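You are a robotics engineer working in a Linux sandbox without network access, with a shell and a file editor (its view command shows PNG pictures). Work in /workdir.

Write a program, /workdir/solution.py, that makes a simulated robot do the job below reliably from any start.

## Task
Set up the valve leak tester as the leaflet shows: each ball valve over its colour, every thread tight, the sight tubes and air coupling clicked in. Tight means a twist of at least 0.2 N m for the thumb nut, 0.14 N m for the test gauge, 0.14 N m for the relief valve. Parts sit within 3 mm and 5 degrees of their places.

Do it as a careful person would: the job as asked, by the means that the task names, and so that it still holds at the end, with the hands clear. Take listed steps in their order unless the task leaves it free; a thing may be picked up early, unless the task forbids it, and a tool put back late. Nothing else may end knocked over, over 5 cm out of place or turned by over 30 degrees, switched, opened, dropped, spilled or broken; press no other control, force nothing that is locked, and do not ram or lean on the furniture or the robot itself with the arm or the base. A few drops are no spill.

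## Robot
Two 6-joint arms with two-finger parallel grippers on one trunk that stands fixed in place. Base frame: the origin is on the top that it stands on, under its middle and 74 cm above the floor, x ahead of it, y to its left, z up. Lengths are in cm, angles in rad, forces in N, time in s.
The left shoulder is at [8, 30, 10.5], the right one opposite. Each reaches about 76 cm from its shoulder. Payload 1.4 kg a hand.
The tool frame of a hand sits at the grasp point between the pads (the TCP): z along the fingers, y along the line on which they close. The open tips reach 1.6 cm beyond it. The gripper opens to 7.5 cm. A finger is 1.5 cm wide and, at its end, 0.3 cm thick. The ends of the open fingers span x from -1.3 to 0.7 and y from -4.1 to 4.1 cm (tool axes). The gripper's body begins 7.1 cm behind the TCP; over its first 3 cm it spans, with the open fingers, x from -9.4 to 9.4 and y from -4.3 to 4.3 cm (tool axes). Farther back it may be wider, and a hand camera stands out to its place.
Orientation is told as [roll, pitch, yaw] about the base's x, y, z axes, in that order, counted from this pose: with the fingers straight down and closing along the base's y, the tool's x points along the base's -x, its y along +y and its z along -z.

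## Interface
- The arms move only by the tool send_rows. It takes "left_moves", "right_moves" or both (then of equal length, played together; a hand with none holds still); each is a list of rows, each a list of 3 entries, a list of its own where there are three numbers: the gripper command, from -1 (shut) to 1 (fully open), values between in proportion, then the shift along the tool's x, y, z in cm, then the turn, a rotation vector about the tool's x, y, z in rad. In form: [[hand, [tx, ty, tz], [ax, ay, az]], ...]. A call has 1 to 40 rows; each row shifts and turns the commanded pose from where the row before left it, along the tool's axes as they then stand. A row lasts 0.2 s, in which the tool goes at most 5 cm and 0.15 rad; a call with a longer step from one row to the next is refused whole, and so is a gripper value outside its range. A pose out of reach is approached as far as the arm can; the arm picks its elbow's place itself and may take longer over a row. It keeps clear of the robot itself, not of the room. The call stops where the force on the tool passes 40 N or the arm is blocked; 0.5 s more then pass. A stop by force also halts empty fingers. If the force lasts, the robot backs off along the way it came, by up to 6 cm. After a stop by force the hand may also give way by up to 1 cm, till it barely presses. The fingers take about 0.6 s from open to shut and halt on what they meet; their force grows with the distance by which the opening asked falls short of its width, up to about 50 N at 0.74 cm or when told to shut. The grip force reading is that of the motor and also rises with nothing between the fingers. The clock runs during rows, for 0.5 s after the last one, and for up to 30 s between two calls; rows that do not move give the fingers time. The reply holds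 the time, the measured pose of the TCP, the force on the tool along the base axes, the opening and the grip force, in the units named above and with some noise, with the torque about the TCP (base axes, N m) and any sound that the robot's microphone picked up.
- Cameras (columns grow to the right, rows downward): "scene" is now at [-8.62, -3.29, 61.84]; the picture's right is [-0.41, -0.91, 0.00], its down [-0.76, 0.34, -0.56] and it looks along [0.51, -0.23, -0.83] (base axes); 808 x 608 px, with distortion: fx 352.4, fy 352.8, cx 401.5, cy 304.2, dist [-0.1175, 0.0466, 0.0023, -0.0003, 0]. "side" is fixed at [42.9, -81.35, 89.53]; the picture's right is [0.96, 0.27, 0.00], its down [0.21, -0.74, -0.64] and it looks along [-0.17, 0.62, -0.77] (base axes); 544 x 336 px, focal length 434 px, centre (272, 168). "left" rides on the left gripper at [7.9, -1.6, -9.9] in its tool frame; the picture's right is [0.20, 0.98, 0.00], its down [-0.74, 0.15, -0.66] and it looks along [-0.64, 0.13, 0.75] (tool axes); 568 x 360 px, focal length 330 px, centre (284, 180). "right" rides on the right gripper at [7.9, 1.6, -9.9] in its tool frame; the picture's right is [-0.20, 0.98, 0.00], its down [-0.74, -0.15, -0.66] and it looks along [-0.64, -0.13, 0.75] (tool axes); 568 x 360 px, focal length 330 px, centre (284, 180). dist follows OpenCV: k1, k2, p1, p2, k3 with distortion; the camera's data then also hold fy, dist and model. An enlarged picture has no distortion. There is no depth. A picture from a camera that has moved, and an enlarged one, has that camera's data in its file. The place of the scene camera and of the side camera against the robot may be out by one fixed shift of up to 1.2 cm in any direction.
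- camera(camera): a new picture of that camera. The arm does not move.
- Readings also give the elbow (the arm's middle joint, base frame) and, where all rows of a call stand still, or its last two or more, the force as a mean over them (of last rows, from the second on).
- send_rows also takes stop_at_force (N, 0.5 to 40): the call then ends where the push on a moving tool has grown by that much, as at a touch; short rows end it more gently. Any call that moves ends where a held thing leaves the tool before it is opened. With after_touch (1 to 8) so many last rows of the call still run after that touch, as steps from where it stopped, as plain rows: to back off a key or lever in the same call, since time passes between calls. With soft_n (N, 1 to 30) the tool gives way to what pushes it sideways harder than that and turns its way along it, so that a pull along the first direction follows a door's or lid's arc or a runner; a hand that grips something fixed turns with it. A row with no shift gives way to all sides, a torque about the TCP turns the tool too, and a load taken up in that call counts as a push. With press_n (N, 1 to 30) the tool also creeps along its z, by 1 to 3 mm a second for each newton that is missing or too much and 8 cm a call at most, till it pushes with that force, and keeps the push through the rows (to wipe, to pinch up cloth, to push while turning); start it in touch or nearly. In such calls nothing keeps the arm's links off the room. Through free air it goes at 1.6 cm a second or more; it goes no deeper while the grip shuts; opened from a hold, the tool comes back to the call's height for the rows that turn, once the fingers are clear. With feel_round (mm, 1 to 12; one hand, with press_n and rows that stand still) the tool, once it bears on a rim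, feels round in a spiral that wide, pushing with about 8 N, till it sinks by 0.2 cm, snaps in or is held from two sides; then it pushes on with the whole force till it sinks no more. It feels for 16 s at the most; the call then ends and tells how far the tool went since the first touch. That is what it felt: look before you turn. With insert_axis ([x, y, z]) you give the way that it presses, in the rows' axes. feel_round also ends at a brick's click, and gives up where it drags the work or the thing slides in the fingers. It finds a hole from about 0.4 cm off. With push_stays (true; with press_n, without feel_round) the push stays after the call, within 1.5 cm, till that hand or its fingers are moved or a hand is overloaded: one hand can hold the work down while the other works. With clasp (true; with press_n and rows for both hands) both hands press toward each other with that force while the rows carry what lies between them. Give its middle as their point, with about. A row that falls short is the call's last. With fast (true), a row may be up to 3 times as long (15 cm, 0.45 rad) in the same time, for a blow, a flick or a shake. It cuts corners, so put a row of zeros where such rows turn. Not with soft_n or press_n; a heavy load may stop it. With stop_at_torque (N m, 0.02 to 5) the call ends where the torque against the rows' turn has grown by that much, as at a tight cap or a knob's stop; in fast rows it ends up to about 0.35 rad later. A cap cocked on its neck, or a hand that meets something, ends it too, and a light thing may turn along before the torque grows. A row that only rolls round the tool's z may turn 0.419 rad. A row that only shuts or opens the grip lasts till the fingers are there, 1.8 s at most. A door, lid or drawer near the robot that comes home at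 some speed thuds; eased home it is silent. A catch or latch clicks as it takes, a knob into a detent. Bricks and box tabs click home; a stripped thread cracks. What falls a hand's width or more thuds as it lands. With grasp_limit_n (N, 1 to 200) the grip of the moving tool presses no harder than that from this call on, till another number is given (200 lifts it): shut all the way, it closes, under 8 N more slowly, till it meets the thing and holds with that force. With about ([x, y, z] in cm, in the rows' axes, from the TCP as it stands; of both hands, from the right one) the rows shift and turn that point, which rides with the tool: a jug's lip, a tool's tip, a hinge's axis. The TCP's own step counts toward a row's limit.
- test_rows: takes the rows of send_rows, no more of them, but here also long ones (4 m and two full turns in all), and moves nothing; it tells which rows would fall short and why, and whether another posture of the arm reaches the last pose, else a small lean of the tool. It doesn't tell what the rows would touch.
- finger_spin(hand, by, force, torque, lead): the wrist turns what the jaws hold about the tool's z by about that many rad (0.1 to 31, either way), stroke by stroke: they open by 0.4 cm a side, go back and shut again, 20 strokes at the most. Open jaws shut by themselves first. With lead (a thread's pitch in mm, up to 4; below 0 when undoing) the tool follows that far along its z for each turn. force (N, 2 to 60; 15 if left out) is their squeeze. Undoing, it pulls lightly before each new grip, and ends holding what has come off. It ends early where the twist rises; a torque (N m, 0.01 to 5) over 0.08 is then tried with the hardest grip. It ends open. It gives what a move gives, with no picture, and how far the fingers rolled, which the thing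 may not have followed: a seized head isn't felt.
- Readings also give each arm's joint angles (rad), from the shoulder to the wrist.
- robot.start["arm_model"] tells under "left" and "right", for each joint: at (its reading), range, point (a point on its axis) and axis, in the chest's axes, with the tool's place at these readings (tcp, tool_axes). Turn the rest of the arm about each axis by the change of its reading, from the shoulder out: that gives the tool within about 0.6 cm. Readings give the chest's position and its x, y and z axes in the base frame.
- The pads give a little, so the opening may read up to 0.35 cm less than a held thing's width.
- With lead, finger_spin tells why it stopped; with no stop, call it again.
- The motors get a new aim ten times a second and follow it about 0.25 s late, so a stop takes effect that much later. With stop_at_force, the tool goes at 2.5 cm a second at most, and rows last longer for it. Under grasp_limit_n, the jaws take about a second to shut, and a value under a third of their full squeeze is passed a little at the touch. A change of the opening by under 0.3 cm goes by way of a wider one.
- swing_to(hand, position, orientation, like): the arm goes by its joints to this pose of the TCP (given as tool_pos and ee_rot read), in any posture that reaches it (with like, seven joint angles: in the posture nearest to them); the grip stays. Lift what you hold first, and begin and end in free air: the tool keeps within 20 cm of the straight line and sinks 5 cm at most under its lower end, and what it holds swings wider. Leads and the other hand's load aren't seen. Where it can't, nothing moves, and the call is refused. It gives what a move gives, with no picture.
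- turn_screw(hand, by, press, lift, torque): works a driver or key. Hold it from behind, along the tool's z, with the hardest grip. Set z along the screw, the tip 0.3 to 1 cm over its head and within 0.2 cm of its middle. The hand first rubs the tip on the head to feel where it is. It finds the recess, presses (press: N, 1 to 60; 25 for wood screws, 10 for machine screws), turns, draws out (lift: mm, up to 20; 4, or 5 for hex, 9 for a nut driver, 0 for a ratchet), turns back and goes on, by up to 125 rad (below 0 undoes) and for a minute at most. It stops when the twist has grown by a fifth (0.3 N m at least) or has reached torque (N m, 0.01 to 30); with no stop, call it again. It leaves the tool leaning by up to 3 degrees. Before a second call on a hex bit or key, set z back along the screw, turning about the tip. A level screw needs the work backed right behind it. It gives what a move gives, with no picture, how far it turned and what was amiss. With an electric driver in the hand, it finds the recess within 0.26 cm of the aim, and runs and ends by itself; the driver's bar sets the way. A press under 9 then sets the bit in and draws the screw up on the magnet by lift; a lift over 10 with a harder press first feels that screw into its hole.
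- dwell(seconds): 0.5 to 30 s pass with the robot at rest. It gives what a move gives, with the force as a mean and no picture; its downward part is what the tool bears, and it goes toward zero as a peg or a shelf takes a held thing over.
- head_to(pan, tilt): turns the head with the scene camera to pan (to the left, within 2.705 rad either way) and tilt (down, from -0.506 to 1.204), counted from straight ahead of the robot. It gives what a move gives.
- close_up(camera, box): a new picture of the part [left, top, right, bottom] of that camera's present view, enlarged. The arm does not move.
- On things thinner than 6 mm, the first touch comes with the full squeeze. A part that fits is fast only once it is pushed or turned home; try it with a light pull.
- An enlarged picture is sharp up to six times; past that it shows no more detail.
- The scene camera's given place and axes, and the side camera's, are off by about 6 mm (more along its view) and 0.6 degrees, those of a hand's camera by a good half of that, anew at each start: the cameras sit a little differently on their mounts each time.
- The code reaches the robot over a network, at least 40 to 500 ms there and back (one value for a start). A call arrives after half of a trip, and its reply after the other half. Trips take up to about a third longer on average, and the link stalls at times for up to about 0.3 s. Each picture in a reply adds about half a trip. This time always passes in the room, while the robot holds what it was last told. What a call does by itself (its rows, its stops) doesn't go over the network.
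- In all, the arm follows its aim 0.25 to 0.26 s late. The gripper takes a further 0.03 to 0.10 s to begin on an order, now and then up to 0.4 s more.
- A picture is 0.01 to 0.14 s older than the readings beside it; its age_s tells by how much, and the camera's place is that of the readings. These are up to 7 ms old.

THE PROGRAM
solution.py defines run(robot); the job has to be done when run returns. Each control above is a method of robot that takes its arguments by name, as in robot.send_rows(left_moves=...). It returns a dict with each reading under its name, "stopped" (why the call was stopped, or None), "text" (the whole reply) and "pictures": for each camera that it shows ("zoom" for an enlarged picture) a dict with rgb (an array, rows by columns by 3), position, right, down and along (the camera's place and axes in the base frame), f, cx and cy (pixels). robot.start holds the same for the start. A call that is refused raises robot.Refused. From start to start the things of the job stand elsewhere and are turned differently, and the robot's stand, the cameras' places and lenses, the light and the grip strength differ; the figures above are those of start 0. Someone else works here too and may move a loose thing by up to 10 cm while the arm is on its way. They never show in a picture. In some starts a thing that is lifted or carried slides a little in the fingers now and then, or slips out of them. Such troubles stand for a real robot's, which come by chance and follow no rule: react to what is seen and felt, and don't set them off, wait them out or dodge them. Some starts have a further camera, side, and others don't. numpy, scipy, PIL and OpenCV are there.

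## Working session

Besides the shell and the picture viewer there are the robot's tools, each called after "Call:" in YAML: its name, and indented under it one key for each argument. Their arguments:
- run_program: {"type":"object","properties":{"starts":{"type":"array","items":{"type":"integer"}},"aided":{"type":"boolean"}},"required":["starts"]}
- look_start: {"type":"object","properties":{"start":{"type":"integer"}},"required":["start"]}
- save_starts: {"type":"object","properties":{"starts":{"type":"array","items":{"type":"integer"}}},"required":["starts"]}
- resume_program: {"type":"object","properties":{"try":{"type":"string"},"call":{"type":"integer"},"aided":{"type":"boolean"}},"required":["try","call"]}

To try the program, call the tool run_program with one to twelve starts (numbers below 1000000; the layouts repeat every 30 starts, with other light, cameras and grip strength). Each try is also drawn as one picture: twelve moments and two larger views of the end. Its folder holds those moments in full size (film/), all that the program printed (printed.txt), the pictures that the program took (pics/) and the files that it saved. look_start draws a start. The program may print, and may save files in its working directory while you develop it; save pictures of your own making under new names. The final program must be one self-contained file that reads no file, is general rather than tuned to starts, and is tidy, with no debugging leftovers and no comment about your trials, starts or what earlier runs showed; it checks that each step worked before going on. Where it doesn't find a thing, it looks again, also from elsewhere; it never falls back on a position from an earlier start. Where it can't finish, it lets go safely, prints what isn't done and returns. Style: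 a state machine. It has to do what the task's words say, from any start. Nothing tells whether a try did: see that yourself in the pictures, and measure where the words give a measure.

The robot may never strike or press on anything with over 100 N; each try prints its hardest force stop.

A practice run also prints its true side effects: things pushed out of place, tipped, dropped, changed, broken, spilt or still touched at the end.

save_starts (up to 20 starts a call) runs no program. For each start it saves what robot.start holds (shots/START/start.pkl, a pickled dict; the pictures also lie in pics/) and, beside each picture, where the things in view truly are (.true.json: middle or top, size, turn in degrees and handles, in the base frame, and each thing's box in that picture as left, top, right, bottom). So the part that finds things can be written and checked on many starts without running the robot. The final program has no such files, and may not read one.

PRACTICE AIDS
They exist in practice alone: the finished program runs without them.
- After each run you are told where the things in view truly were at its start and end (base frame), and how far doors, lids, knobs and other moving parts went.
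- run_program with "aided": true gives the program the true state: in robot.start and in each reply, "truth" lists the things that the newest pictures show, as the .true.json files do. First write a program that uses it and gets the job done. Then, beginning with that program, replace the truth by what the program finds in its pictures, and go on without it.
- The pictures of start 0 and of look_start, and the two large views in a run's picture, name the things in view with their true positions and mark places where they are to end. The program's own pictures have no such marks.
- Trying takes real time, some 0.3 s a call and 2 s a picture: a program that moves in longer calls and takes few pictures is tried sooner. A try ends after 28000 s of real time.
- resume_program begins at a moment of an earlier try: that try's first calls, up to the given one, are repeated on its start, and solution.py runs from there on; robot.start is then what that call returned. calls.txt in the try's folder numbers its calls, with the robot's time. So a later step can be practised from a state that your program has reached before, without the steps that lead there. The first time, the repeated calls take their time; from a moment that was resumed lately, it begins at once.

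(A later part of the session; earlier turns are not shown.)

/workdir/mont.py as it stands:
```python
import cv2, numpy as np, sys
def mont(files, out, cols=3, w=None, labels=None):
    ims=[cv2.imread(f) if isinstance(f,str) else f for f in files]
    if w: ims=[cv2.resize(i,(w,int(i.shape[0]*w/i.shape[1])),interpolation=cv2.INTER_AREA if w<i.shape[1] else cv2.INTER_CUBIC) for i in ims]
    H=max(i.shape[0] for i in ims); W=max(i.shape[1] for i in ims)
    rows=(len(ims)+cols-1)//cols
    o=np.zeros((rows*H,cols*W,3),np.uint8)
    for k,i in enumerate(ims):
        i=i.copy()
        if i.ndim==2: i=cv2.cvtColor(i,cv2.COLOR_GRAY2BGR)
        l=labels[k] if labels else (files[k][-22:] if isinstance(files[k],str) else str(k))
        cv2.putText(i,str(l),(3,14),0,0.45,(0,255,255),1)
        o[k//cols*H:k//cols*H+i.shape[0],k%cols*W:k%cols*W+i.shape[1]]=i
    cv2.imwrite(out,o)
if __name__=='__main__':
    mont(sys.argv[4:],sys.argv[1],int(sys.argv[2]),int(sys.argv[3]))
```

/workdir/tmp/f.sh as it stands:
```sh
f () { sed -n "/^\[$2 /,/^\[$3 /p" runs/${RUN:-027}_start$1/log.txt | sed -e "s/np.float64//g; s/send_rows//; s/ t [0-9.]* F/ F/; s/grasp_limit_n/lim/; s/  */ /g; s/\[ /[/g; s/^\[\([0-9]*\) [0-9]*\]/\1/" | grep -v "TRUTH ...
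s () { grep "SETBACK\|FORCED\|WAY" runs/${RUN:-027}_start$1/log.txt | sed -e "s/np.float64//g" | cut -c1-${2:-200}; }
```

```bash
cd /workdir; python3 - <<'E'
from mont import mont
import cv2
a=[cv2.imread(f'runs/027_start51/v{n}.jpg') for n in (150,151,152,153)]
mont(a,'tmp/m.png',2,None,['150','151','152','153'])
a=[cv2.imread(f'runs/027_start43/v{n}.jpg') for n in (179,181,182,184)]
mont(a,'tmp/m2.png',2,None,['179','181','182','184'])
E
. tmp/f.sh; grep "TRUTH" runs/027_start43/log.txt | tail -1 | sed 's/np.float64//g' | cut -c1-2500; grep "SEATED\|STATE" runs/027_start43/log.txt | sed -n '/clamp plate/,/sight tube 1/p' | cut -c1-120 | head -90
```

```text
[834 1658] TRUTH [('ball valve', [25.7, 28.6, 2.8], 81.0, 0), ('ball valve', [25.7, 25.0, 2.8], 90.0, 0), ('ball valve', [25.7, 35.8, 2.8], 111.0, 0), ('ball valve', [25.7, 32.2, 2.8], 91.0, 0), ('ball valve', [25.7, 43.0, 2.8], 125.0, 0), ('ball valve', [25.7, 39.4, 2.8], 109.0, 0), ('clamp plate', [25.7, 34.0, 3.7], -90.0, 180), ('thumb nut', [25.7, 20.2, 5.0], 73.0, 0), ('thumb nut', [25.7, 47.8, 5.1], 26.0, 0), ('sight tube', [25.8, 42.9, 6.5], -8.0, 0), ('sight tube', [12.7, 12.2, 3.8], 153.0, 0), ('sight tube', [10.6, 8.1, 3.8], 153.0, 0), ('sight tube', [18.9, 14.2, 3.8], 153.0, 0), ('sight tube', [16.8, 10.1, 3.8], 153.0, 0), ('sight tube', [14.7, 6.0, 3.8], 153.0, 0), ('test gauge', [32.1, 41.8, 3.8], -8.0, 0)]
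[166 270] STATE place clamp plate
[168 276] STATE pick_up clamp plate
[173 282] STATE carry clamp plate
[175 288] STATE recover clamp plate
[179 294] STATE search clamp plate
[182 298] STATE study clamp plate
[188 313] STATE place clamp plate
[190 322] STATE pick_up clamp plate
[195 328] STATE carry clamp plate
[197 332] STATE align clamp plate
[199 334] STATE insert clamp plate
[209 346] STATE let_go clamp plate
[213 352] SEATED -0.045 [-0.055  0.027  0.255] 0.006
[213 352] STATE place thumb nut 1
[215 360] STATE pick_up thumb nut 1
[220 366] STATE carry thumb nut 1
[222 370] STATE align thumb nut 1
[225 374] STATE insert thumb nut 1
[227 377] STATE let_go thumb nut 1
[230 380] SEATED 0.623 [-13.824   0.076   2.123] 0.002
[230 380] STATE run_down thumb nut 1
[232 386] SEATED 0.671 [-13.808   0.041   2.171] 0.001
[234 389] SEATED 0.668 [-13.804   0.036   2.168] 0.005
[239 407] SEATED 0.593 [-13.803   0.031   2.093] 0.005
[244 425] SEATED 0.515 [-13.804   0.024   2.015] 0.006
[249 443] SEATED 0.442 [-13.803   0.02    1.942] 0.006
[254 461] SEATED 0.365 [-13.802   0.015   1.865] 0.007
[259 479] SEATED 0.285 [-13.803   0.01    1.785] 0.008
[264 497] SEATED 0.207 [-13.803   0.006   1.707] 0.009
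[269 515] SEATED 0.134 [-13.804   0.003   1.634] 0.009
[274 533] SEATED 0.059 [-13.805   0.      1.559] 0.009
[279 545] SEATED 0.025 [-13.806  -0.002   1.525] 0.009
[279 545] STATE place thumb nut 2
[281 551] STATE look_for thumb nut 2
[283 551] STATE place thumb nut 2
[286 558] STATE pick_up thumb nut 2
[291 564] STATE carry thumb nut 2
[293 569] STATE align thumb nut 2
[295 571] STATE insert thumb nut 2
[297 575] STATE align thumb nut 2
[301 579] STATE insert thumb nut 2
[303 582] STATE let_go thumb nut 2
[306 585] SEATED 0.662 [13.795  0.082  2.162] 0.002
[306 585] STATE run_down thumb nut 2
[308 590] SEATED 0.695 [13.799  0.053  2.195] 0.003
[310 593] SEATED 0.695 [13.801  0.048  2.195] 0.004
[315 611] SEATED 0.612 [13.799  0.047  2.112] 0.008
[320 628] SEATED 0.530 [13.798  0.046  2.03 ] 0.011
[325 647] SEATED 0.451 [13.795  0.044  1.951] 0.014
[330 665] SEATED 0.375 [13.794  0.041  1.875] 0.016
[335 683] SEATED 0.297 [13.792  0.039  1.797] 0.018
[340 702] SEATED 0.223 [13.79   0.039  1.723] 0.020
[345 720] SEATED 0.137 [13.788  0.038  1.637] 0.021
[350 738] SEATED 0.054 [13.786  0.037  1.554] 0.023
[355 750] SEATED 0.028 [13.785  0.038  1.528] 0.024
[355 750] STATE tighten thumb nut 2
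[357 753] SEATED 0.033 [13.782  0.037  1.533] 0.024
[404 835] SEATED -0.018 [13.775  0.035  1.482] 0.026
[404 835] STATE tighten thumb nut 1
[407 846] SEATED 0.026 [-13.806  -0.002   1.526] 0.011
[431 881] SEATED 0.054 [-13.808  -0.002   1.554] 0.010
[431 881] STATE place gauge
[433 887] STATE pick_up gauge
[440 896] STATE carry gauge
[442 901] STATE align gauge
[444 903] STATE insert gauge
[446 907] STATE let_go gauge
[449 910] SEATED 0.250 [-7.804  6.437  0.34 ] 0.012
[449 910] STATE run_down gauge
[451 916] SEATED 0.232 [-7.822  6.429  0.322] 0.013
[453 918] SEATED 0.227 [-7.819  6.422  0.317] 0.014
[458 936] SEATED 0.158 [-7.817  6.419  0.248] 0.015
[463 954] SEATED 0.098 [-7.814  6.417  0.188] 0.015
[468 973] SEATED 0.041 [-7.812  6.415  0.131] 0.016
[473 984] SEATED 0.027 [-7.811  6.415  0.117] 0.016
[473 984] STATE tighten gauge
[475 987] SEATED 0.035 [-7.814  6.412  0.125] 0.016
[511 1053] SEATED -0.007 [-7.818  6.416  0.083] 0.015
[511 1053] STATE place relief valve
[513 1058] STATE pick_up relief valve
[520 1067] STATE carry relief valve
[522 1072] STATE align relief valve
[524 1074] STATE insert relief valve
[526 1078] STATE let_go relief valve
[529 1081] SEATED 0.221 [0.996 6.435 0.311] 0.008
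[529 1081] STATE run_down relief valve
[531 1087] SEATED 0.219 [1.005 6.429 0.309] 0.010
[533 1089] SEATED 0.217 [1.012 6.43  0.307] 0.011
[538 1108] SEATED 0.151 [1.021 6.425 0.241] 0.014
[543 1126] SEATED 0.085 [1.028 6.419 0.175] 0.017
```

View /workdir/tmp/m.png

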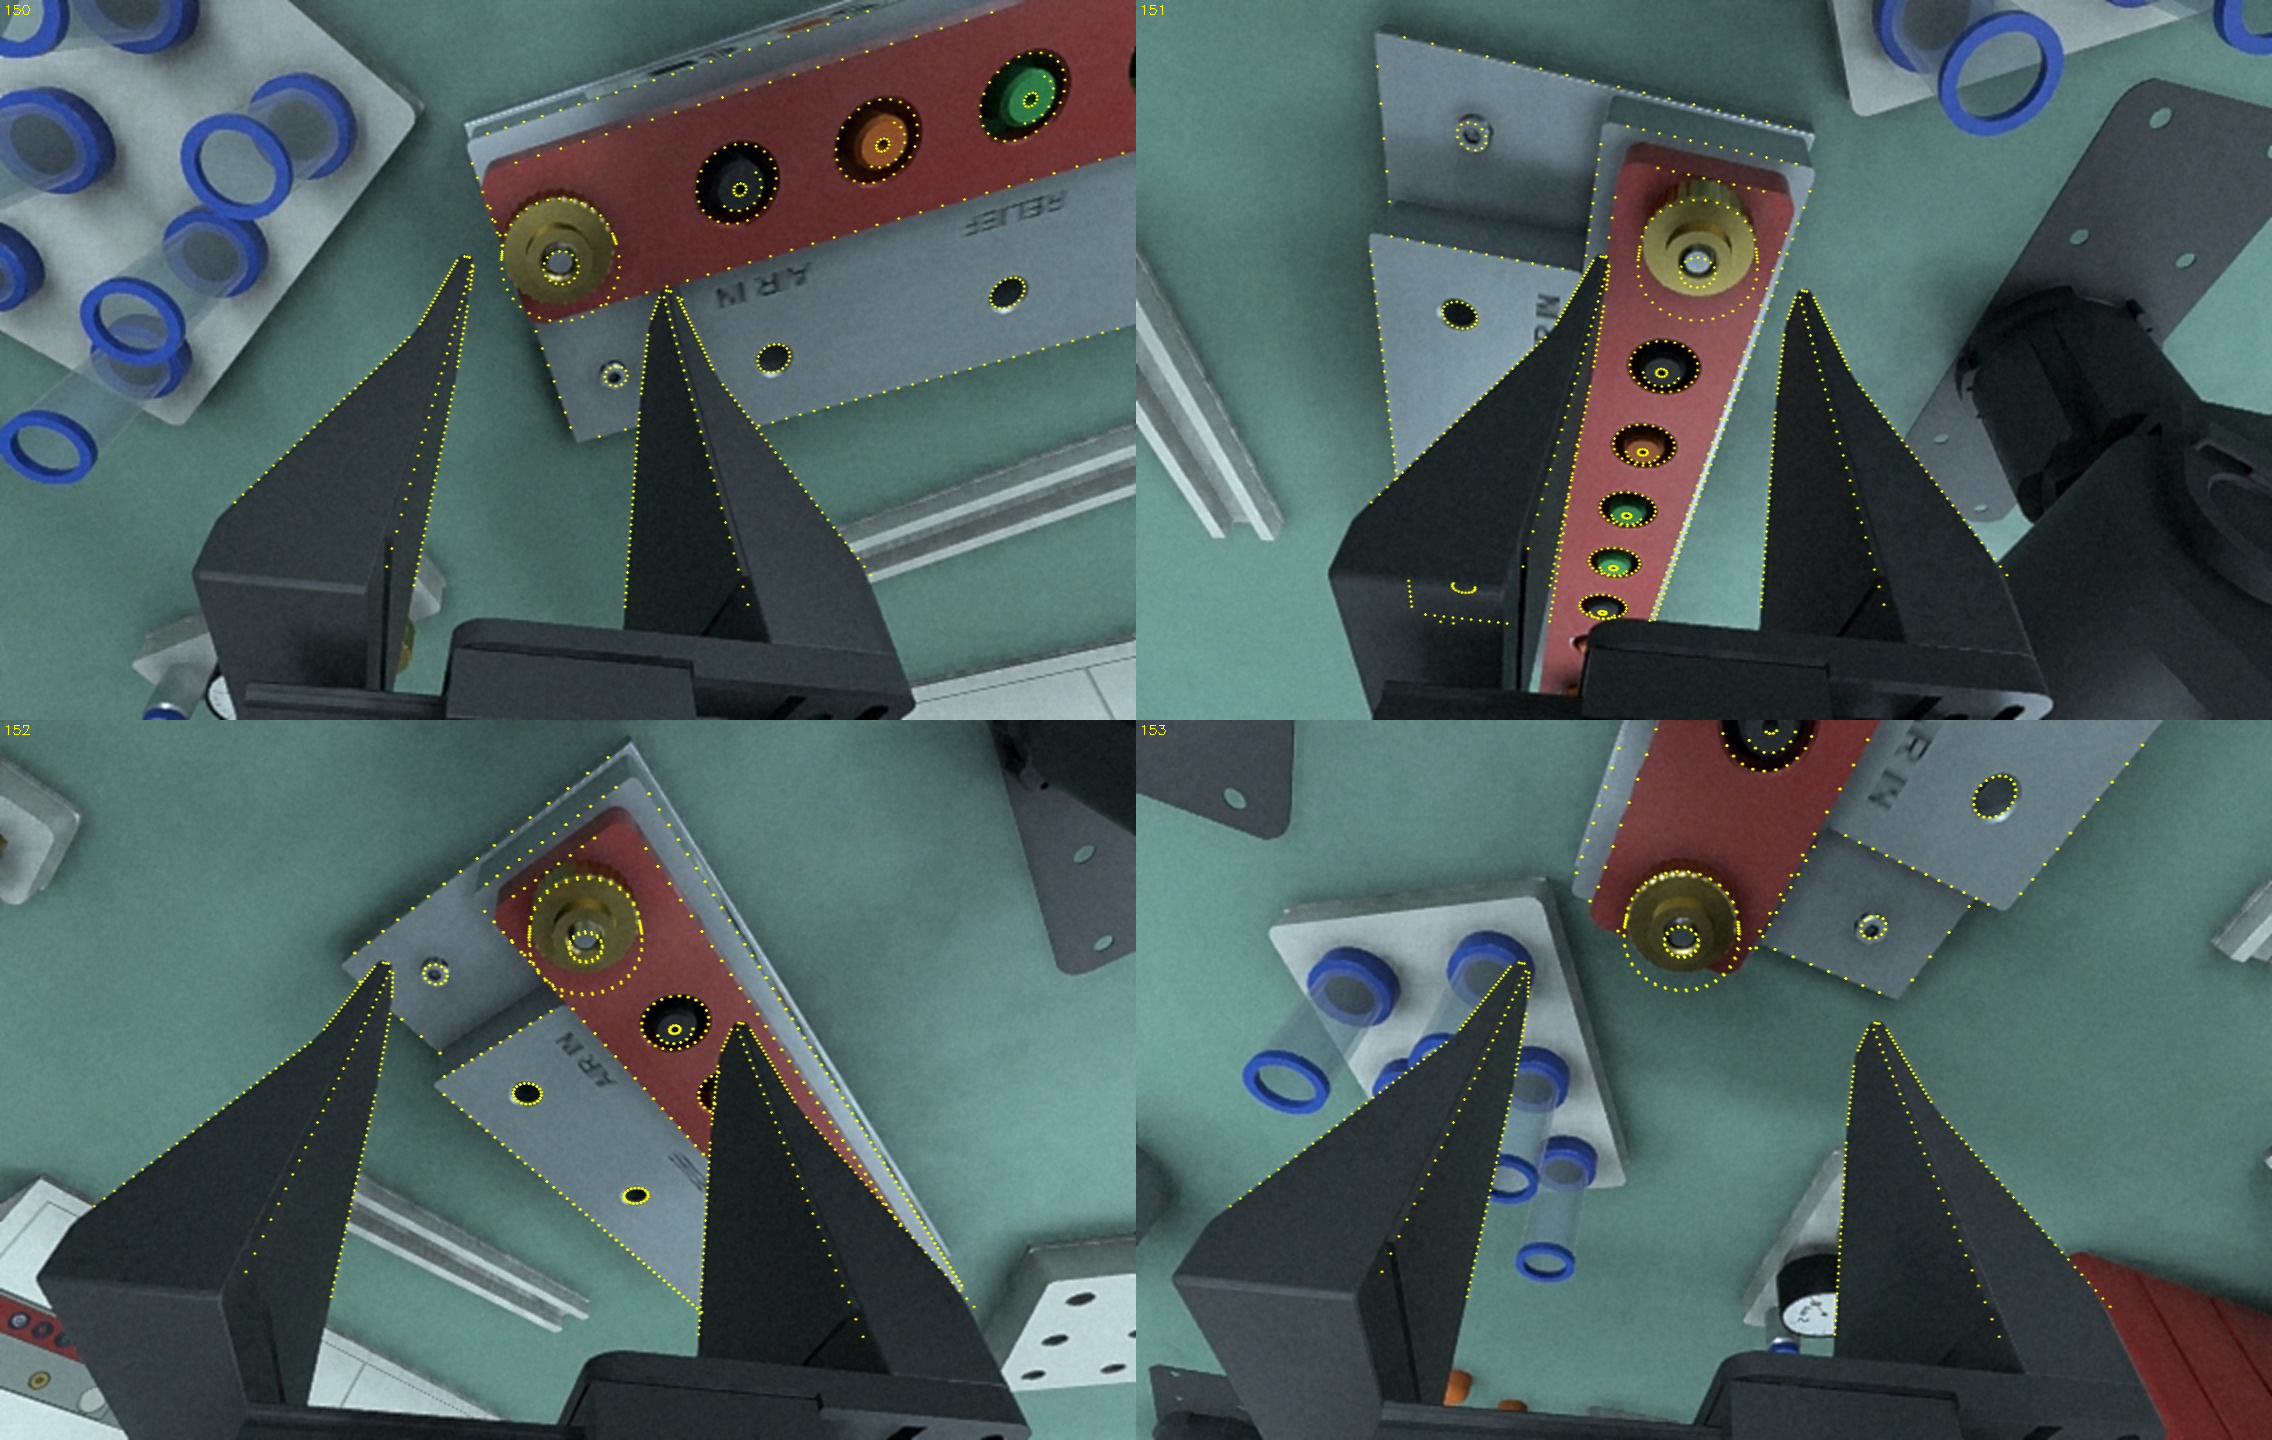

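View /workdir/tmp/m2.png

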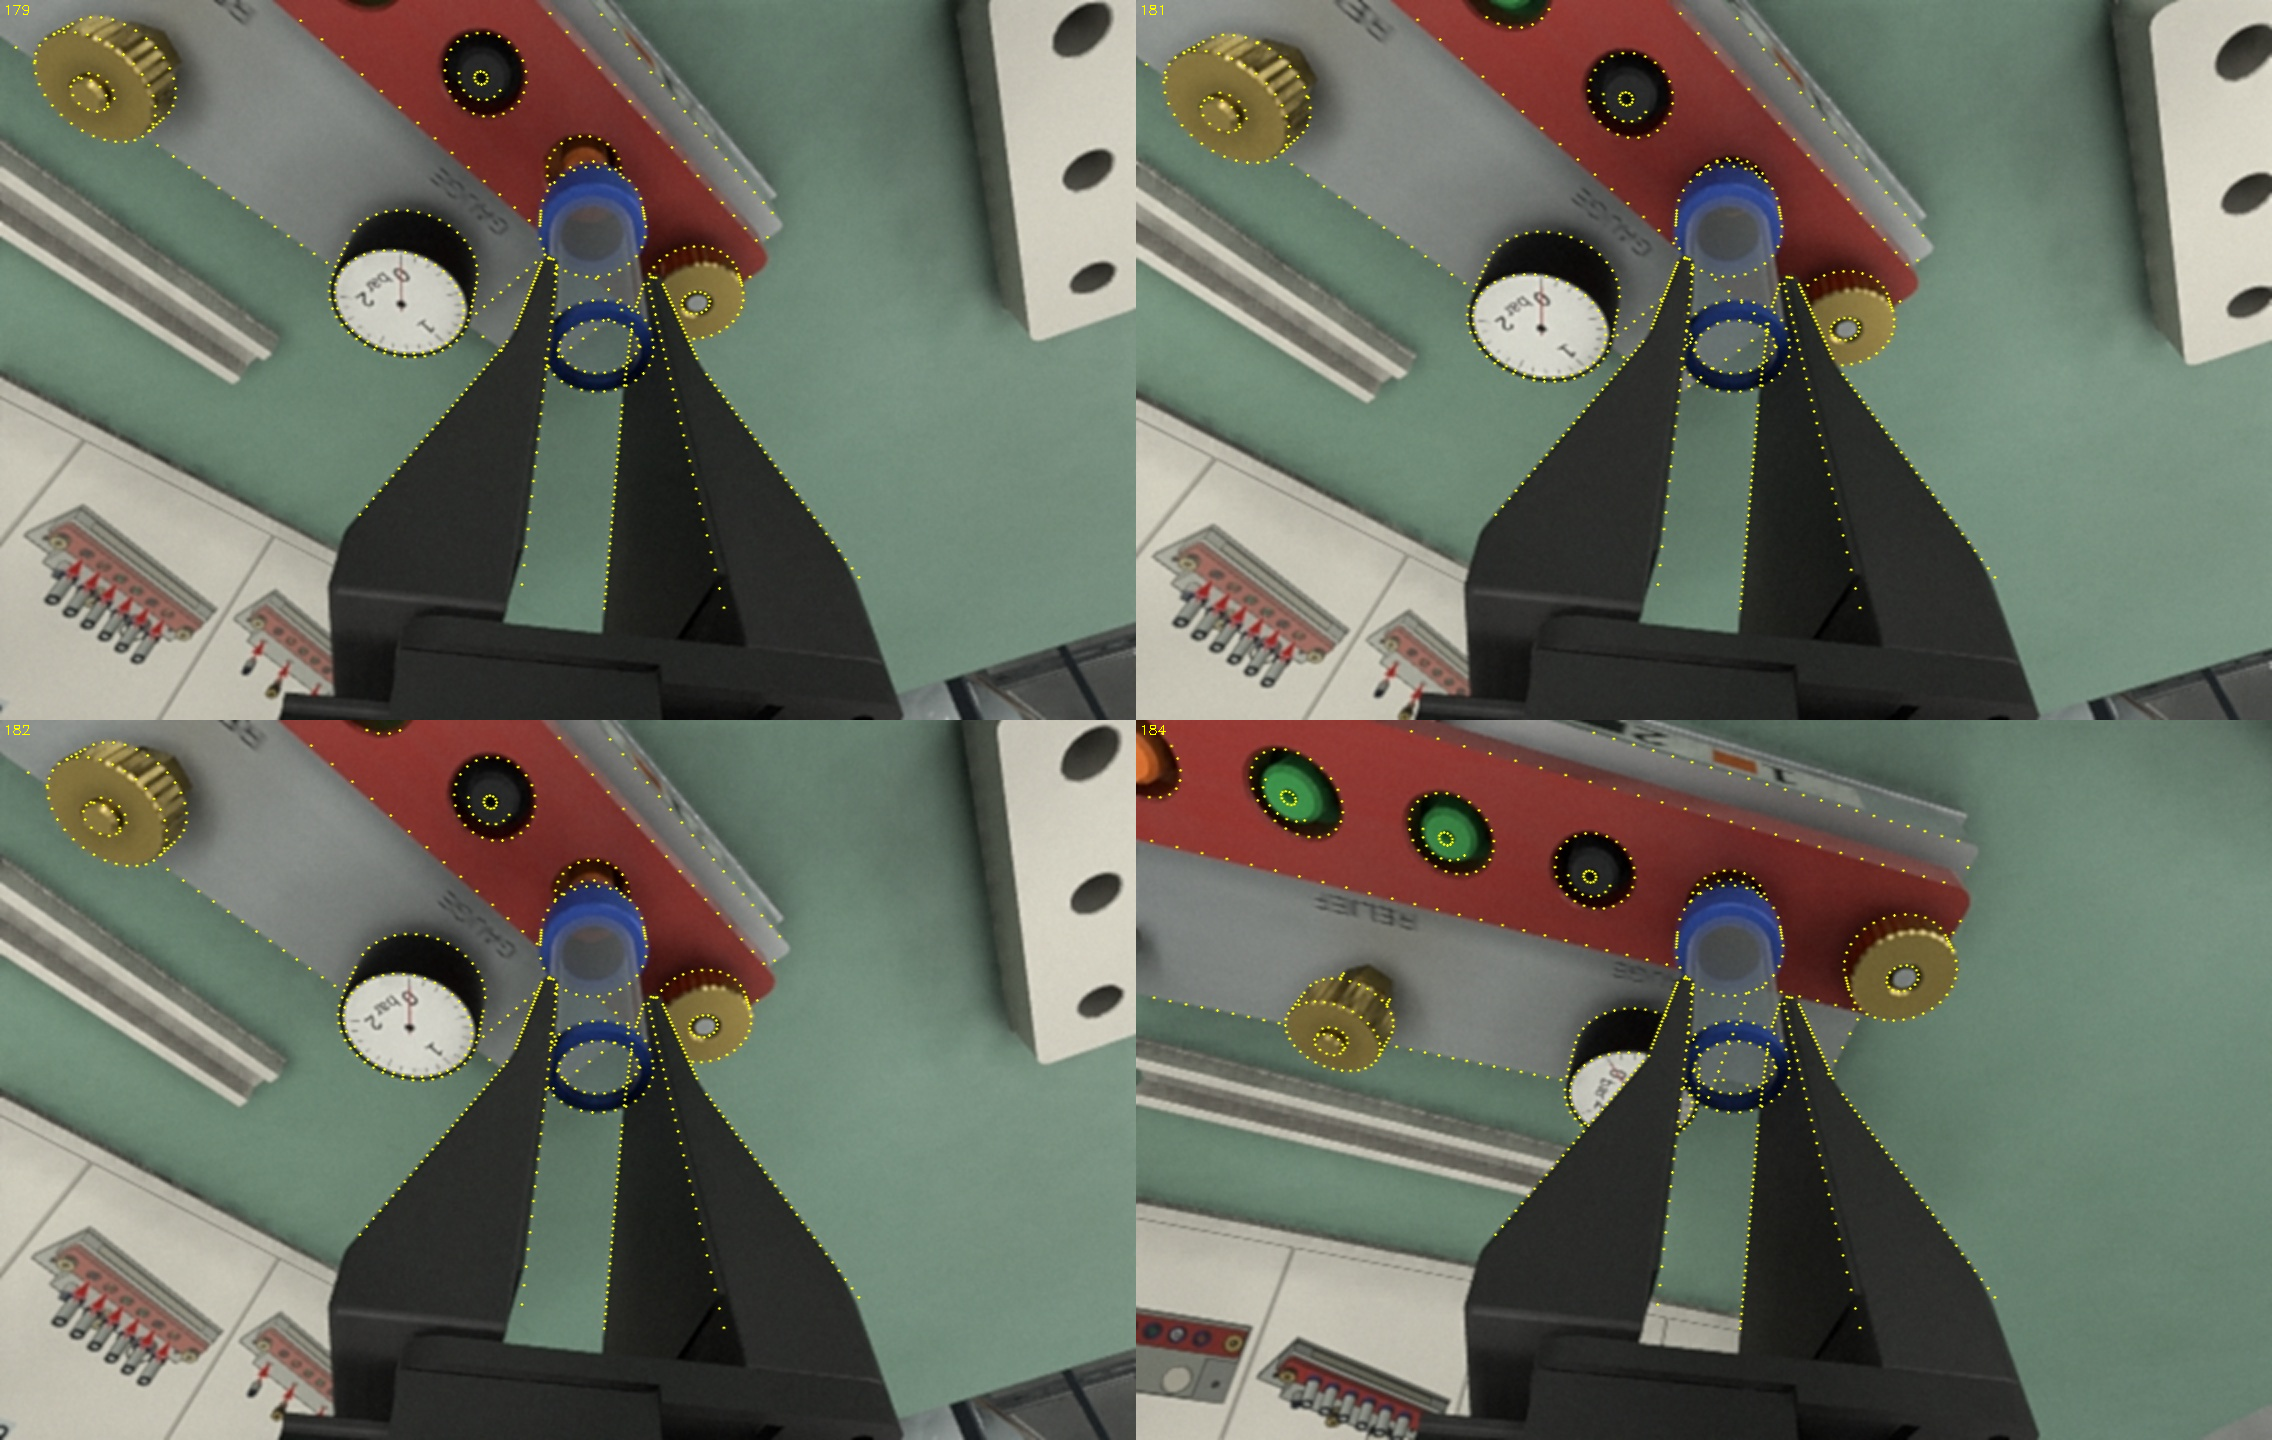

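```bash
cd /workdir; cat src/c_models.py; cat src/b_shape.py; grep "RECOGNISE\|WAY\|SETBACK" runs/027_start51/log.txt | sed 's/np.float64//g' | cut -c1-260 | head -20;  grep "TRUTH" runs/027_start51/log.txt | sed 's/np.float64//g' | grep -o "^\[[0-9]* \|('thumb nut[^)]*)" | head -20 | tr '\n' ' '
```

```text
BLOCK_TOP = 2.8
HOLES = [3.6 * (i - 2.5) for i in range(6)]
STUDS = (-13.8, 13.8)
PORTS = {'gauge': (-7.8, 6.4), 'relief valve': (1.0, 6.4), 'coupling': (8.4, 6.4)}
FLANGE = 0.3
PLATE_THICKNESS = 1.2


def manifold_shape():
    """Origin: on the top face, amid the six holes; x towards the air port, y towards the ports."""
    shape = Shape()
    shape.outline([(-15.45, -2.82), (15.45, -2.82), (15.45, 2.82), (10.83, 2.82), (10.83, 8.87),
                   (-10.83, 8.87), (-10.83, 2.82), (-15.45, 2.82)], 0, (60, 12, 9, 12, 44, 12, 9, 12))
    shape.outline([(-15.63, -2.97), (15.63, -2.97), (15.63, 9.03), (-15.63, 9.03)], -2.07, (0, 16, 30, 16))
    shape.box((-15.45, 15.45), (-2.82, 2.82), (-BLOCK_TOP, 0))
    shape.box((-10.83, 10.83), (0, 8.87), (-BLOCK_TOP, 0))
    for x in HOLES:
        shape.circle(.64, 0, (x, 0))
    for port in PORTS.values():
        shape.circle(.52, 0, port)
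    for x in STUDS:
        shape.drum(.385, 0, 3.0, centre=(x, 0), count=12, rims=(1, None))
        shape.circle(.4, -1.77, (np.sign(x) * 13.46, 6.5), 12)
    shape.add_spots([(x, y, 0) for x in np.linspace(-14.5, 14.5, 9) for y in (-2, 2)], GREY)
    shape.add_spots([(x, y, 0) for x in np.linspace(-10, 10, 7) for y in (4.5, 8)], GREY)
    shape.add_spots([(x, y, -2) for x in (-14.7, 14.7) for y in (5, 8.3)], GREY)
    return shape


def plate_shape():
    """Origin: in the middle of the underside."""
    shape = Shape()
    shape.slab(15.2, 2.2, 0, PLATE_THICKNESS, (50, 8), .7)
    for x in HOLES:
        shape.circle(1.025, PLATE_THICKNESS, (x, 0), 24)
    for x in STUDS:
        shape.circle(.43, PLATE_THICKNESS, (x, 0), 16)
    shape.add_spots([(x, y, PLATE_THICKNESS) for x in np.linspace(-14.4, 14.4, 9) for y in (-1.5, 1.5)], RED)
    return shape


def tray_shape(half_length, half_width, height, pockets):
    """Origin: in the middle of the top face."""
    shape = Shape()
    shape.slab(half_length, half_width, -height, 0, (26, int(4 * half_width)), .6)
    spots = np.array([(x, y, 0) for x in np.linspace(-1, 1, 7) * (half_length - .45)
                      for y in np.linspace(-1, 1, 5 if half_width > 3 else 2) * (half_width - .4)])
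    shape.add_spots([spot for spot in spots if norm(np.array(pockets) - spot[:2]).min() > 1.7], GREY)
    return shape


def valve_shape():
    """The turned parts have their origin on the axis, at the shoulder on which they sit."""
    shape = Shape()
    shape.circle(.41, -1.7, count=14, facing=1)
    shape.drum(.59, -1.36, 0, ANY_VALVE, count=16, rims=(None, 1))
    shape.drum(1.325, 0, .24, count=28, rims=(1, -1))
    shape.drum(.645, .24, 1.58, ANY_VALVE, count=16, rims=(1, None))
    shape.circle(.55, 1.67, count=16, facing=-1)
    shape.circle(.16, 1.67, count=12)
    shape.face(1., 0, ANY_VALVE, -UP)
    shape.face(1., .24, ANY_VALVE)
    shape.face(.38, 1.67, ANY_VALVE, count=4)
    return shape


def nut_shape():
    shape = Shape()
    shape.circle(.48, 0, count=20)
    shape.drum(.77, 0, .61, count=24, rims=(-1, -1))
    shape.drum(1.4, .63, 1.5, BRASS, count=32, rims=(1, None))
    shape.circle(1.38, 1.5, count=32, facing=-1)
    shape.circle(.41, 1.5, count=16)
    shape.face(1.05, .6, BRASS, -UP)
    shape.face(.88, 1.5, BRASS, count=12)
    return shape


def threaded_foot():
    shape = Shape()
    shape.drum(.45, -1., 0, BRASS, count=16, rims=(1, None))
    shape.drum(.75, 0, .78, BRASS, count=12, rims=(None, None))
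    return shape


def gauge_shape():
    shape = threaded_foot()
    shape.drum(2.09, .85, 2.8, BLACK, count=40, rims=(1, None))
    shape.circle(2.06, 2.8, count=40, facing=-1)
    shape.circle(1.9, 2.8, count=40)
    shape.face(1.5, .85, BLACK, -UP)
    shape.face(1.1, 2.8, GREY)
    return shape


def relief_shape():
    shape = threaded_foot()
    shape.drum(.66, .78, 1.57, rims=(None, None))
    shape.drum(1.28, 1.57, 2.7, BRASS, count=32)
    shape.drum(.385, 2.7, 3.02, count=12)
    shape.face(1., 1.57, BRASS, -UP)
    shape.face(.85, 2.7, BRASS, count=12)
    return shape


def coupling_shape():
    shape = Shape()
    shape.drum(.49, -.93, 0, count=12, rims=(1, None))
    shape.drum(.89, .04, 1.83, count=20, rims=(1, None))
    shape.drum(.78, 1.94, 2.43, BLUE, count=20, rims=(0, -1))
    shape.circle(.375, 2.43, count=12)
    shape.face(.58, 2.43, BLUE)
    return shape


def tube_shape():
    shape = Shape()
    shape.drum(.98, -.95, 0, BLUE, count=20, rims=(1, None))
    shape.drum(1.275, 0, .86, BLUE, count=28, rims=(1, -1))
    shape.drum(1.03, 5., 5.28, BLUE, count=28, solid=False, rims=(1, -1))
    shape.circle(.78, 5.28, count=24, facing=1)
    shape.circle(.78, 5., count=24, facing=-1)
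    shape.face(.9, 5.2, BLUE, count=12)
    shape.bumps = np.vstack([shape.bumps] + [ring(1., height, count=10)[0] for height in (2, 3, 4)])
    return shape


def finger_shape(side):
    """In tool axes, y counted from the finger's inner face."""
    def corners(*points):
        return np.array(points) * [1, side, 1]
    tip_out, knee, heel, root = corners((.56, .3, 1.78), (.6, .76, -.92), (.66, 2.47, -5.14), (.66, 2.47, -5.9))
    tip_in, tip_far, slant, back = corners((.56, 0, 1.78), (-.46, 0, 1.78), (-1.7, .02, .5), (-4.81, .22, -3))
    far_out = corners((-.46, .2, 1.78), (-1.7, .4, .5), (-4.81, 1, -3))
    middle_in, root_in = corners((.59, .12, -.92), (.66, .34, -5.9))
    shape = Shape()
    for start, end, count in ((tip_out, knee, 20), (knee, heel, 30), (tip_in, tip_far, 6), (tip_far, slant, 12),
                              (slant, back, 30), (tip_in, root_in, 28)):
        shape.line(start, end, count, .15)
    shape.line(tip_out, tip_in, 3, .07)
    shape.solid([tip_out, knee, middle_in, tip_in, tip_far, slant, *far_out[:2]])
    shape.solid([knee, middle_in, heel, root, root_in, slant, back, *far_out[1:]])
    return shape


# ---------------------------------------------------------------- models of the things

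MAT, GREY, BLACK, ORANGE, GREEN, BLUE, RED, BRASS, ANY_VALVE = range(9)
VALVE_COLOURS = {BLACK: 'black', ORANGE: 'orange', GREEN: 'green'}


def ring(radius, height, centre=(0, 0), count=24):
    angle = (np.arange(count) + .5) * 2 * PI / count
    outward = np.c_[np.cos(angle), np.sin(angle), np.zeros(count)]
    return outward * radius + [*centre, height], outward


class Shape:
    """Edges, coloured spots and solids of one rigid thing, in its own frame."""

    def __init__(self):
        self.edges = np.zeros((0, 9))     # point, direction, side from which it shows
        self.spots = np.zeros((0, 7))     # point, side from which it shows, colour
        self.walls = []                   # cylinders whose outline shows: x, y, radius, bottom, top
        self.drums = []                   # cylinders that hide what lies behind
        self.bumps = np.zeros((0, 3))     # points that the gripper has to keep away from
        self.blocks = []                  # convex solids, as planes

    def add_edges(self, points, direction, side=(0, 0, 0)):
        self.edges = np.vstack([self.edges, np.hstack(np.broadcast_arrays(points, direction, side))])
        self.bumps = np.vstack([self.bumps, points[::2]])

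    def add_spots(self, points, colour, side=UP):
        points, side = np.broadcast_arrays(np.atleast_2d(points), side)
        self.spots = np.vstack([self.spots, np.c_[points, side, np.full(len(points), colour)]])

    def line(self, start, end, count, trim=.4):
        start, end = np.array(start, float), np.array(end, float)
        along = trim + (np.arange(count) + .5) / count * (norm(end - start) - 2 * trim)
        self.add_edges(start + along[:, None] * unit(end - start), unit(end - start))

    def outline(self, corners, height, counts, trim=.4):
        for start, end, count in zip(corners, corners[1:] + corners[:1], counts):
            self.line([*start, height], [*end, height], count, trim)

    def circle(self, radius, height, centre=(0, 0), count=20, facing=0):
        points, outward = ring(radius, height, centre, count)
        self.add_edges(points, np.cross(UP, outward), outward * facing)

    def solid(self, corners):
        planes = np.unique(np.round(ConvexHull(corners).equations, 5), axis=0)
        self.blocks.append(planes + [0, 0, 0, .03])

    def box(self, xs, ys, zs):
        self.solid([(x, y, z) for x in xs for y in ys for z in zs])

    def slab(self, half_length, half_width, bottom, top, counts, trim):
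        corners = [(-half_length, -half_width), (half_length, -half_width),
                   (half_length, half_width), (-half_length, half_width)]
        self.outline(corners, top, counts * 2, trim)
        self.box((-half_length, half_length), (-half_width, half_width), (bottom, top))

    def drum(self, radius, bottom, top, colour=None, centre=(0, 0), count=24, solid=True, rims=(1, 0)):
        """A cylinder; from above, of each rim the near half (1), far half (-1), all (0) or nothing (None) shows."""
        self.walls.append((*centre, radius, bottom, top))
        self.bumps = np.vstack([self.bumps] + [ring(radius, height, centre, 10)[0] for height in np.arange(top, bottom, -1)])
        if solid:
            self.drums.append((*centre, radius - .03, bottom + .02, top - .02))
        for height, facing in zip((bottom, top), rims):
            if facing is not None:
                self.circle(radius, height, centre, count, facing)
        if colour is not None:
            points, outward = ring(radius, (bottom + top) / 2, centre, 12)
            self.add_spots(points, colour, outward)

    def face(self, radius, height, colour, side=UP, count=10):
        self.add_spots(ring(radius, height, count=count)[0], colour, side)

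    def middle(self):
        return (self.bumps[:, 2].min() + self.bumps[:, 2].max()) / 2 * UP

    def radius(self):
        return norm(self.bumps[:, :2]).max()

    def edges_from(self, eye):
        """All edges as seen from a point, with the outlines of the cylinders."""
        edges = [self.edges]
        for x, y, radius, bottom, top in self.walls:
            to_eye = eye[:2] - [x, y]
            spread = np.arccos(min(1., radius / (norm(to_eye) + 1e-9)))
            count = 1 if top - bottom < .55 else 5
            heights = bottom + (np.arange(count) + 1) / (count + 1) * (top - bottom)
            for angle in np.arctan2(to_eye[1], to_eye[0]) + np.array([-spread, spread]):
                edges.append([[x + radius * np.cos(angle), y + radius * np.sin(angle), z, 0, 0, 1, 0, 0, 0]
                              for z in heights])
        return np.vstack(edges)

    def hides(self, eye, points):
        """Which of the points lie behind this shape, seen from the eye."""
        rays = points - eye + 1e-9
        hidden = np.zeros(len(points), bool)
        for planes in self.blocks:
            slope = rays @ planes[:, :3].T
            reach = -(planes[:, :3] @ eye + planes[:, 3]) / slope
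            hidden |= np.where(slope < 0, reach, 0).max(1).clip(0) < np.where(slope > 0, reach, 1).min(1).clip(None, 1)
        for x, y, radius, bottom, top in self.drums:
            offset, square = eye[:2] - [x, y], (rays[:, :2] ** 2).sum(1)
            middle = -(rays[:, :2] @ offset) / square
            half = np.sqrt((middle ** 2 - (offset @ offset - radius ** 2) / square).clip(0))
            levels = (np.array([[bottom], [top]]) - eye[2]) / rays[:, 2]
            hidden |= np.maximum(middle - half, levels.min(0)).clip(0) < np.minimum(middle + half, levels.max(0)).clip(None, 1)
        return hidden


class Balls(Shape):
    """A part of the robot, as far as it hides things: rows of x, y, z and radius."""

    def __init__(self, balls):
        super().__init__()
        self.balls = balls

    def hides(self, eye, points):
        rays, centres = points - eye, self.balls[:, :3] - eye
        shares = (rays @ centres.T / (rays ** 2).sum(1)[:, None]).clip(0, 1)
        return (norm(shares[..., None] * rays[:, None] - centres) < self.balls[:, 3]).any(1)
[236 562] SETBACK Setback('the arm was stopped on its way') ['carry:1986', 'travel:1642', 'go:1126']
[243 573] RECOGNISE nut [50.1 40.4  1. ] [(0.77, 123, [50.0, 40.5, 1.2]), (0.67, 61, [50.5, 40.4, 1.0]), (0.66, 62, [50.5, 40.4, 0.9]), (0.66, 57, [51.4, 40.9, -0.1])] 2s
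[246 581] RECOGNISE nut [50.  40.5  1.2] [(0.75, 125, [49.7, 40.5, 1.2]), (0.75, 55, [50.2, 40.5, 0.9]), (0.74, 51, [49.9, 40.7, 0.9]), (0.6, 49, [50.3, 40.9, 0.4])] 2s
[249 592] RECOGNISE nut [49.8 40.5  1.2] [(0.72, 125, [49.8, 40.4, 1.3]), (0.69, 54, [50.2, 40.2, 0.9]), (0.68, 54, [50.3, 40.4, 0.8]), (0.67, 55, [50.3, 40.4, 1.0])] 2s
[252 601] RECOGNISE nut [49.8 40.4  1.3] [(0.72, 123, [49.9, 40.4, 1.2]), (0.7, 75, [51.1, 40.5, 0.3]), (0.7, 63, [50.5, 40.4, 0.9]), (0.69, 80, [51.2, 40.7, 0.2])] 2s
[255 610] RECOGNISE nut [49.9 40.4  1.2] [(0.73, 125, [49.8, 40.4, 1.2]), (0.7, 57, [50.3, 40.3, 0.8]), (0.69, 56, [50.3, 40.4, 1.0]), (0.67, 54, [50.2, 40.2, 0.8])] 2s
[255 610] WAY lean 124.670 at [49.8 40.4  1.3] grip 143.239 2.750 tool tilt 18.357 cost 6.291 rest (array([-0.3, 50.1,  1.4]), (89.95437383553924)) 8s
[274 662] SETBACK Setback('the arm was stopped on its way') ['study:2162', 'look_round:1779', 'look_from:1771', 'travel:1642', 'go:1126']
[280 672] RECOGNISE nut [ 0.9 52.2  1. ] [(0.75, 6, [0.5, 52.3, 0.1]), (0.7, 1, [0.7, 52.2, 0.3]), (0.7, 35, [0.8, 52.2, 0.8]), (0.69, 61, [0.3, 52.3, 0.2])] 2s
[283 679] RECOGNISE nut [ 0.5 52.3  0.1] [(0.71, 19, [0.4, 52.3, -0.1]), (0.68, 17, [0.3, 52.3, -0.2]), (0.67, 19, [0.3, 52.3, -0.2]), (0.66, 9, [0.7, 52.3, 0.4])] 2s
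[286 688] RECOGNISE nut [ 0.6 52.3  0.3] [(0.74, 12, [0.8, 52.3, 0.5]), (0.73, 9, [0.8, 52.2, 0.5]), (0.71, 13, [0.8, 52.2, 0.5]), (0.7, 46, [0.9, 52.4, 0.4])] 2s
[289 695] RECOGNISE nut [ 0.8 52.3  0.5] [(0.8, 178, [0.7, 52.3, 0.9]), (0.71, 12, [0.7, 52.3, 0.3]), (0.69, 1, [0.7, 52.3, 0.2]), (0.64, 5, [0.8, 52.2, 0.5])] 2s
[292 702] RECOGNISE nut [ 0.7 52.3  0.3] [(0.73, 9, [0.8, 52.1, 0.3]), (0.73, 9, [0.8, 52.1, 0.3]), (0.72, 9, [0.8, 52.2, 0.3]), (0.72, 10, [0.8, 52.1, 0.4])] 2s
[295 712] RECOGNISE nut [ 0.6 52.3  0.3] [(0.74, 61, [0.3, 52.2, 0.4]), (0.71, 5, [0.5, 52.2, 0.2]), (0.71, 7, [0.5, 52.2, 0.2]), (0.7, 7, [0.5, 52.2, 0.2])] 2s
[295 712] WAY lean 6.913 at [ 0.5 52.2  0.2] grip -11.459 2.750 tool tilt -4.546 cost 6.270 rest False 3s
[319 769] SETBACK Setback('the nut is not seen on its seat') ['run_down:2044', 'reach_round:1871']
[328 792] SETBACK Setback('the nut is not seen on its seat') ['run_down:2044', 'reach_round:1871']
[335 807] SETBACK Setback('the nut is not seen on its seat') ['run_down:2044', 'reach_round:1871']
[342 821] SETBACK Setback('the nut is not seen on its seat') ['run_down:2044', 'reach_round:1871']
[349 836] SETBACK Setback('the nut is not seen on its seat') ['run_down:2044', 'reach_round:1871']
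[236  ('thumb nut', [20.7, 52.8, 5.1], 83.0, 0) ('thumb nut', [48.8, 40.4, 1.5], 104.0, 123) [274  ('thumb nut', [20.7, 52.8, 5.1], 83.0, 0) ('thumb nut', [0.1, 52.3, 0.8], 179.0, 180) [319  ('thumb nut', [20.7, 52.8, 5.1], 83.0, 0) ('thumb nut', [20.7, 25.2, 5.1], -28.0, 180) [328  ('thumb nut', [20.7, 52.8, 5.1], 83.0, 0) ('thumb nut', [20.7, 25.2, 5.1], -28.0, 180) [335  ('thumb nut', [20.7, 52.8, 5.1], 83.0, 0) ('thumb nut', [20.7, 25.2, 5.1], -28.0, 180) [342  ('thumb nut', [20.7, 52.8, 5.1], 83.0, 0) ('thumb nut', [20.7, 25.2, 5.1], -28.0, 180) [349  ('thumb nut', [20.7, 52.8, 5.1], 83.0, 0) 
```

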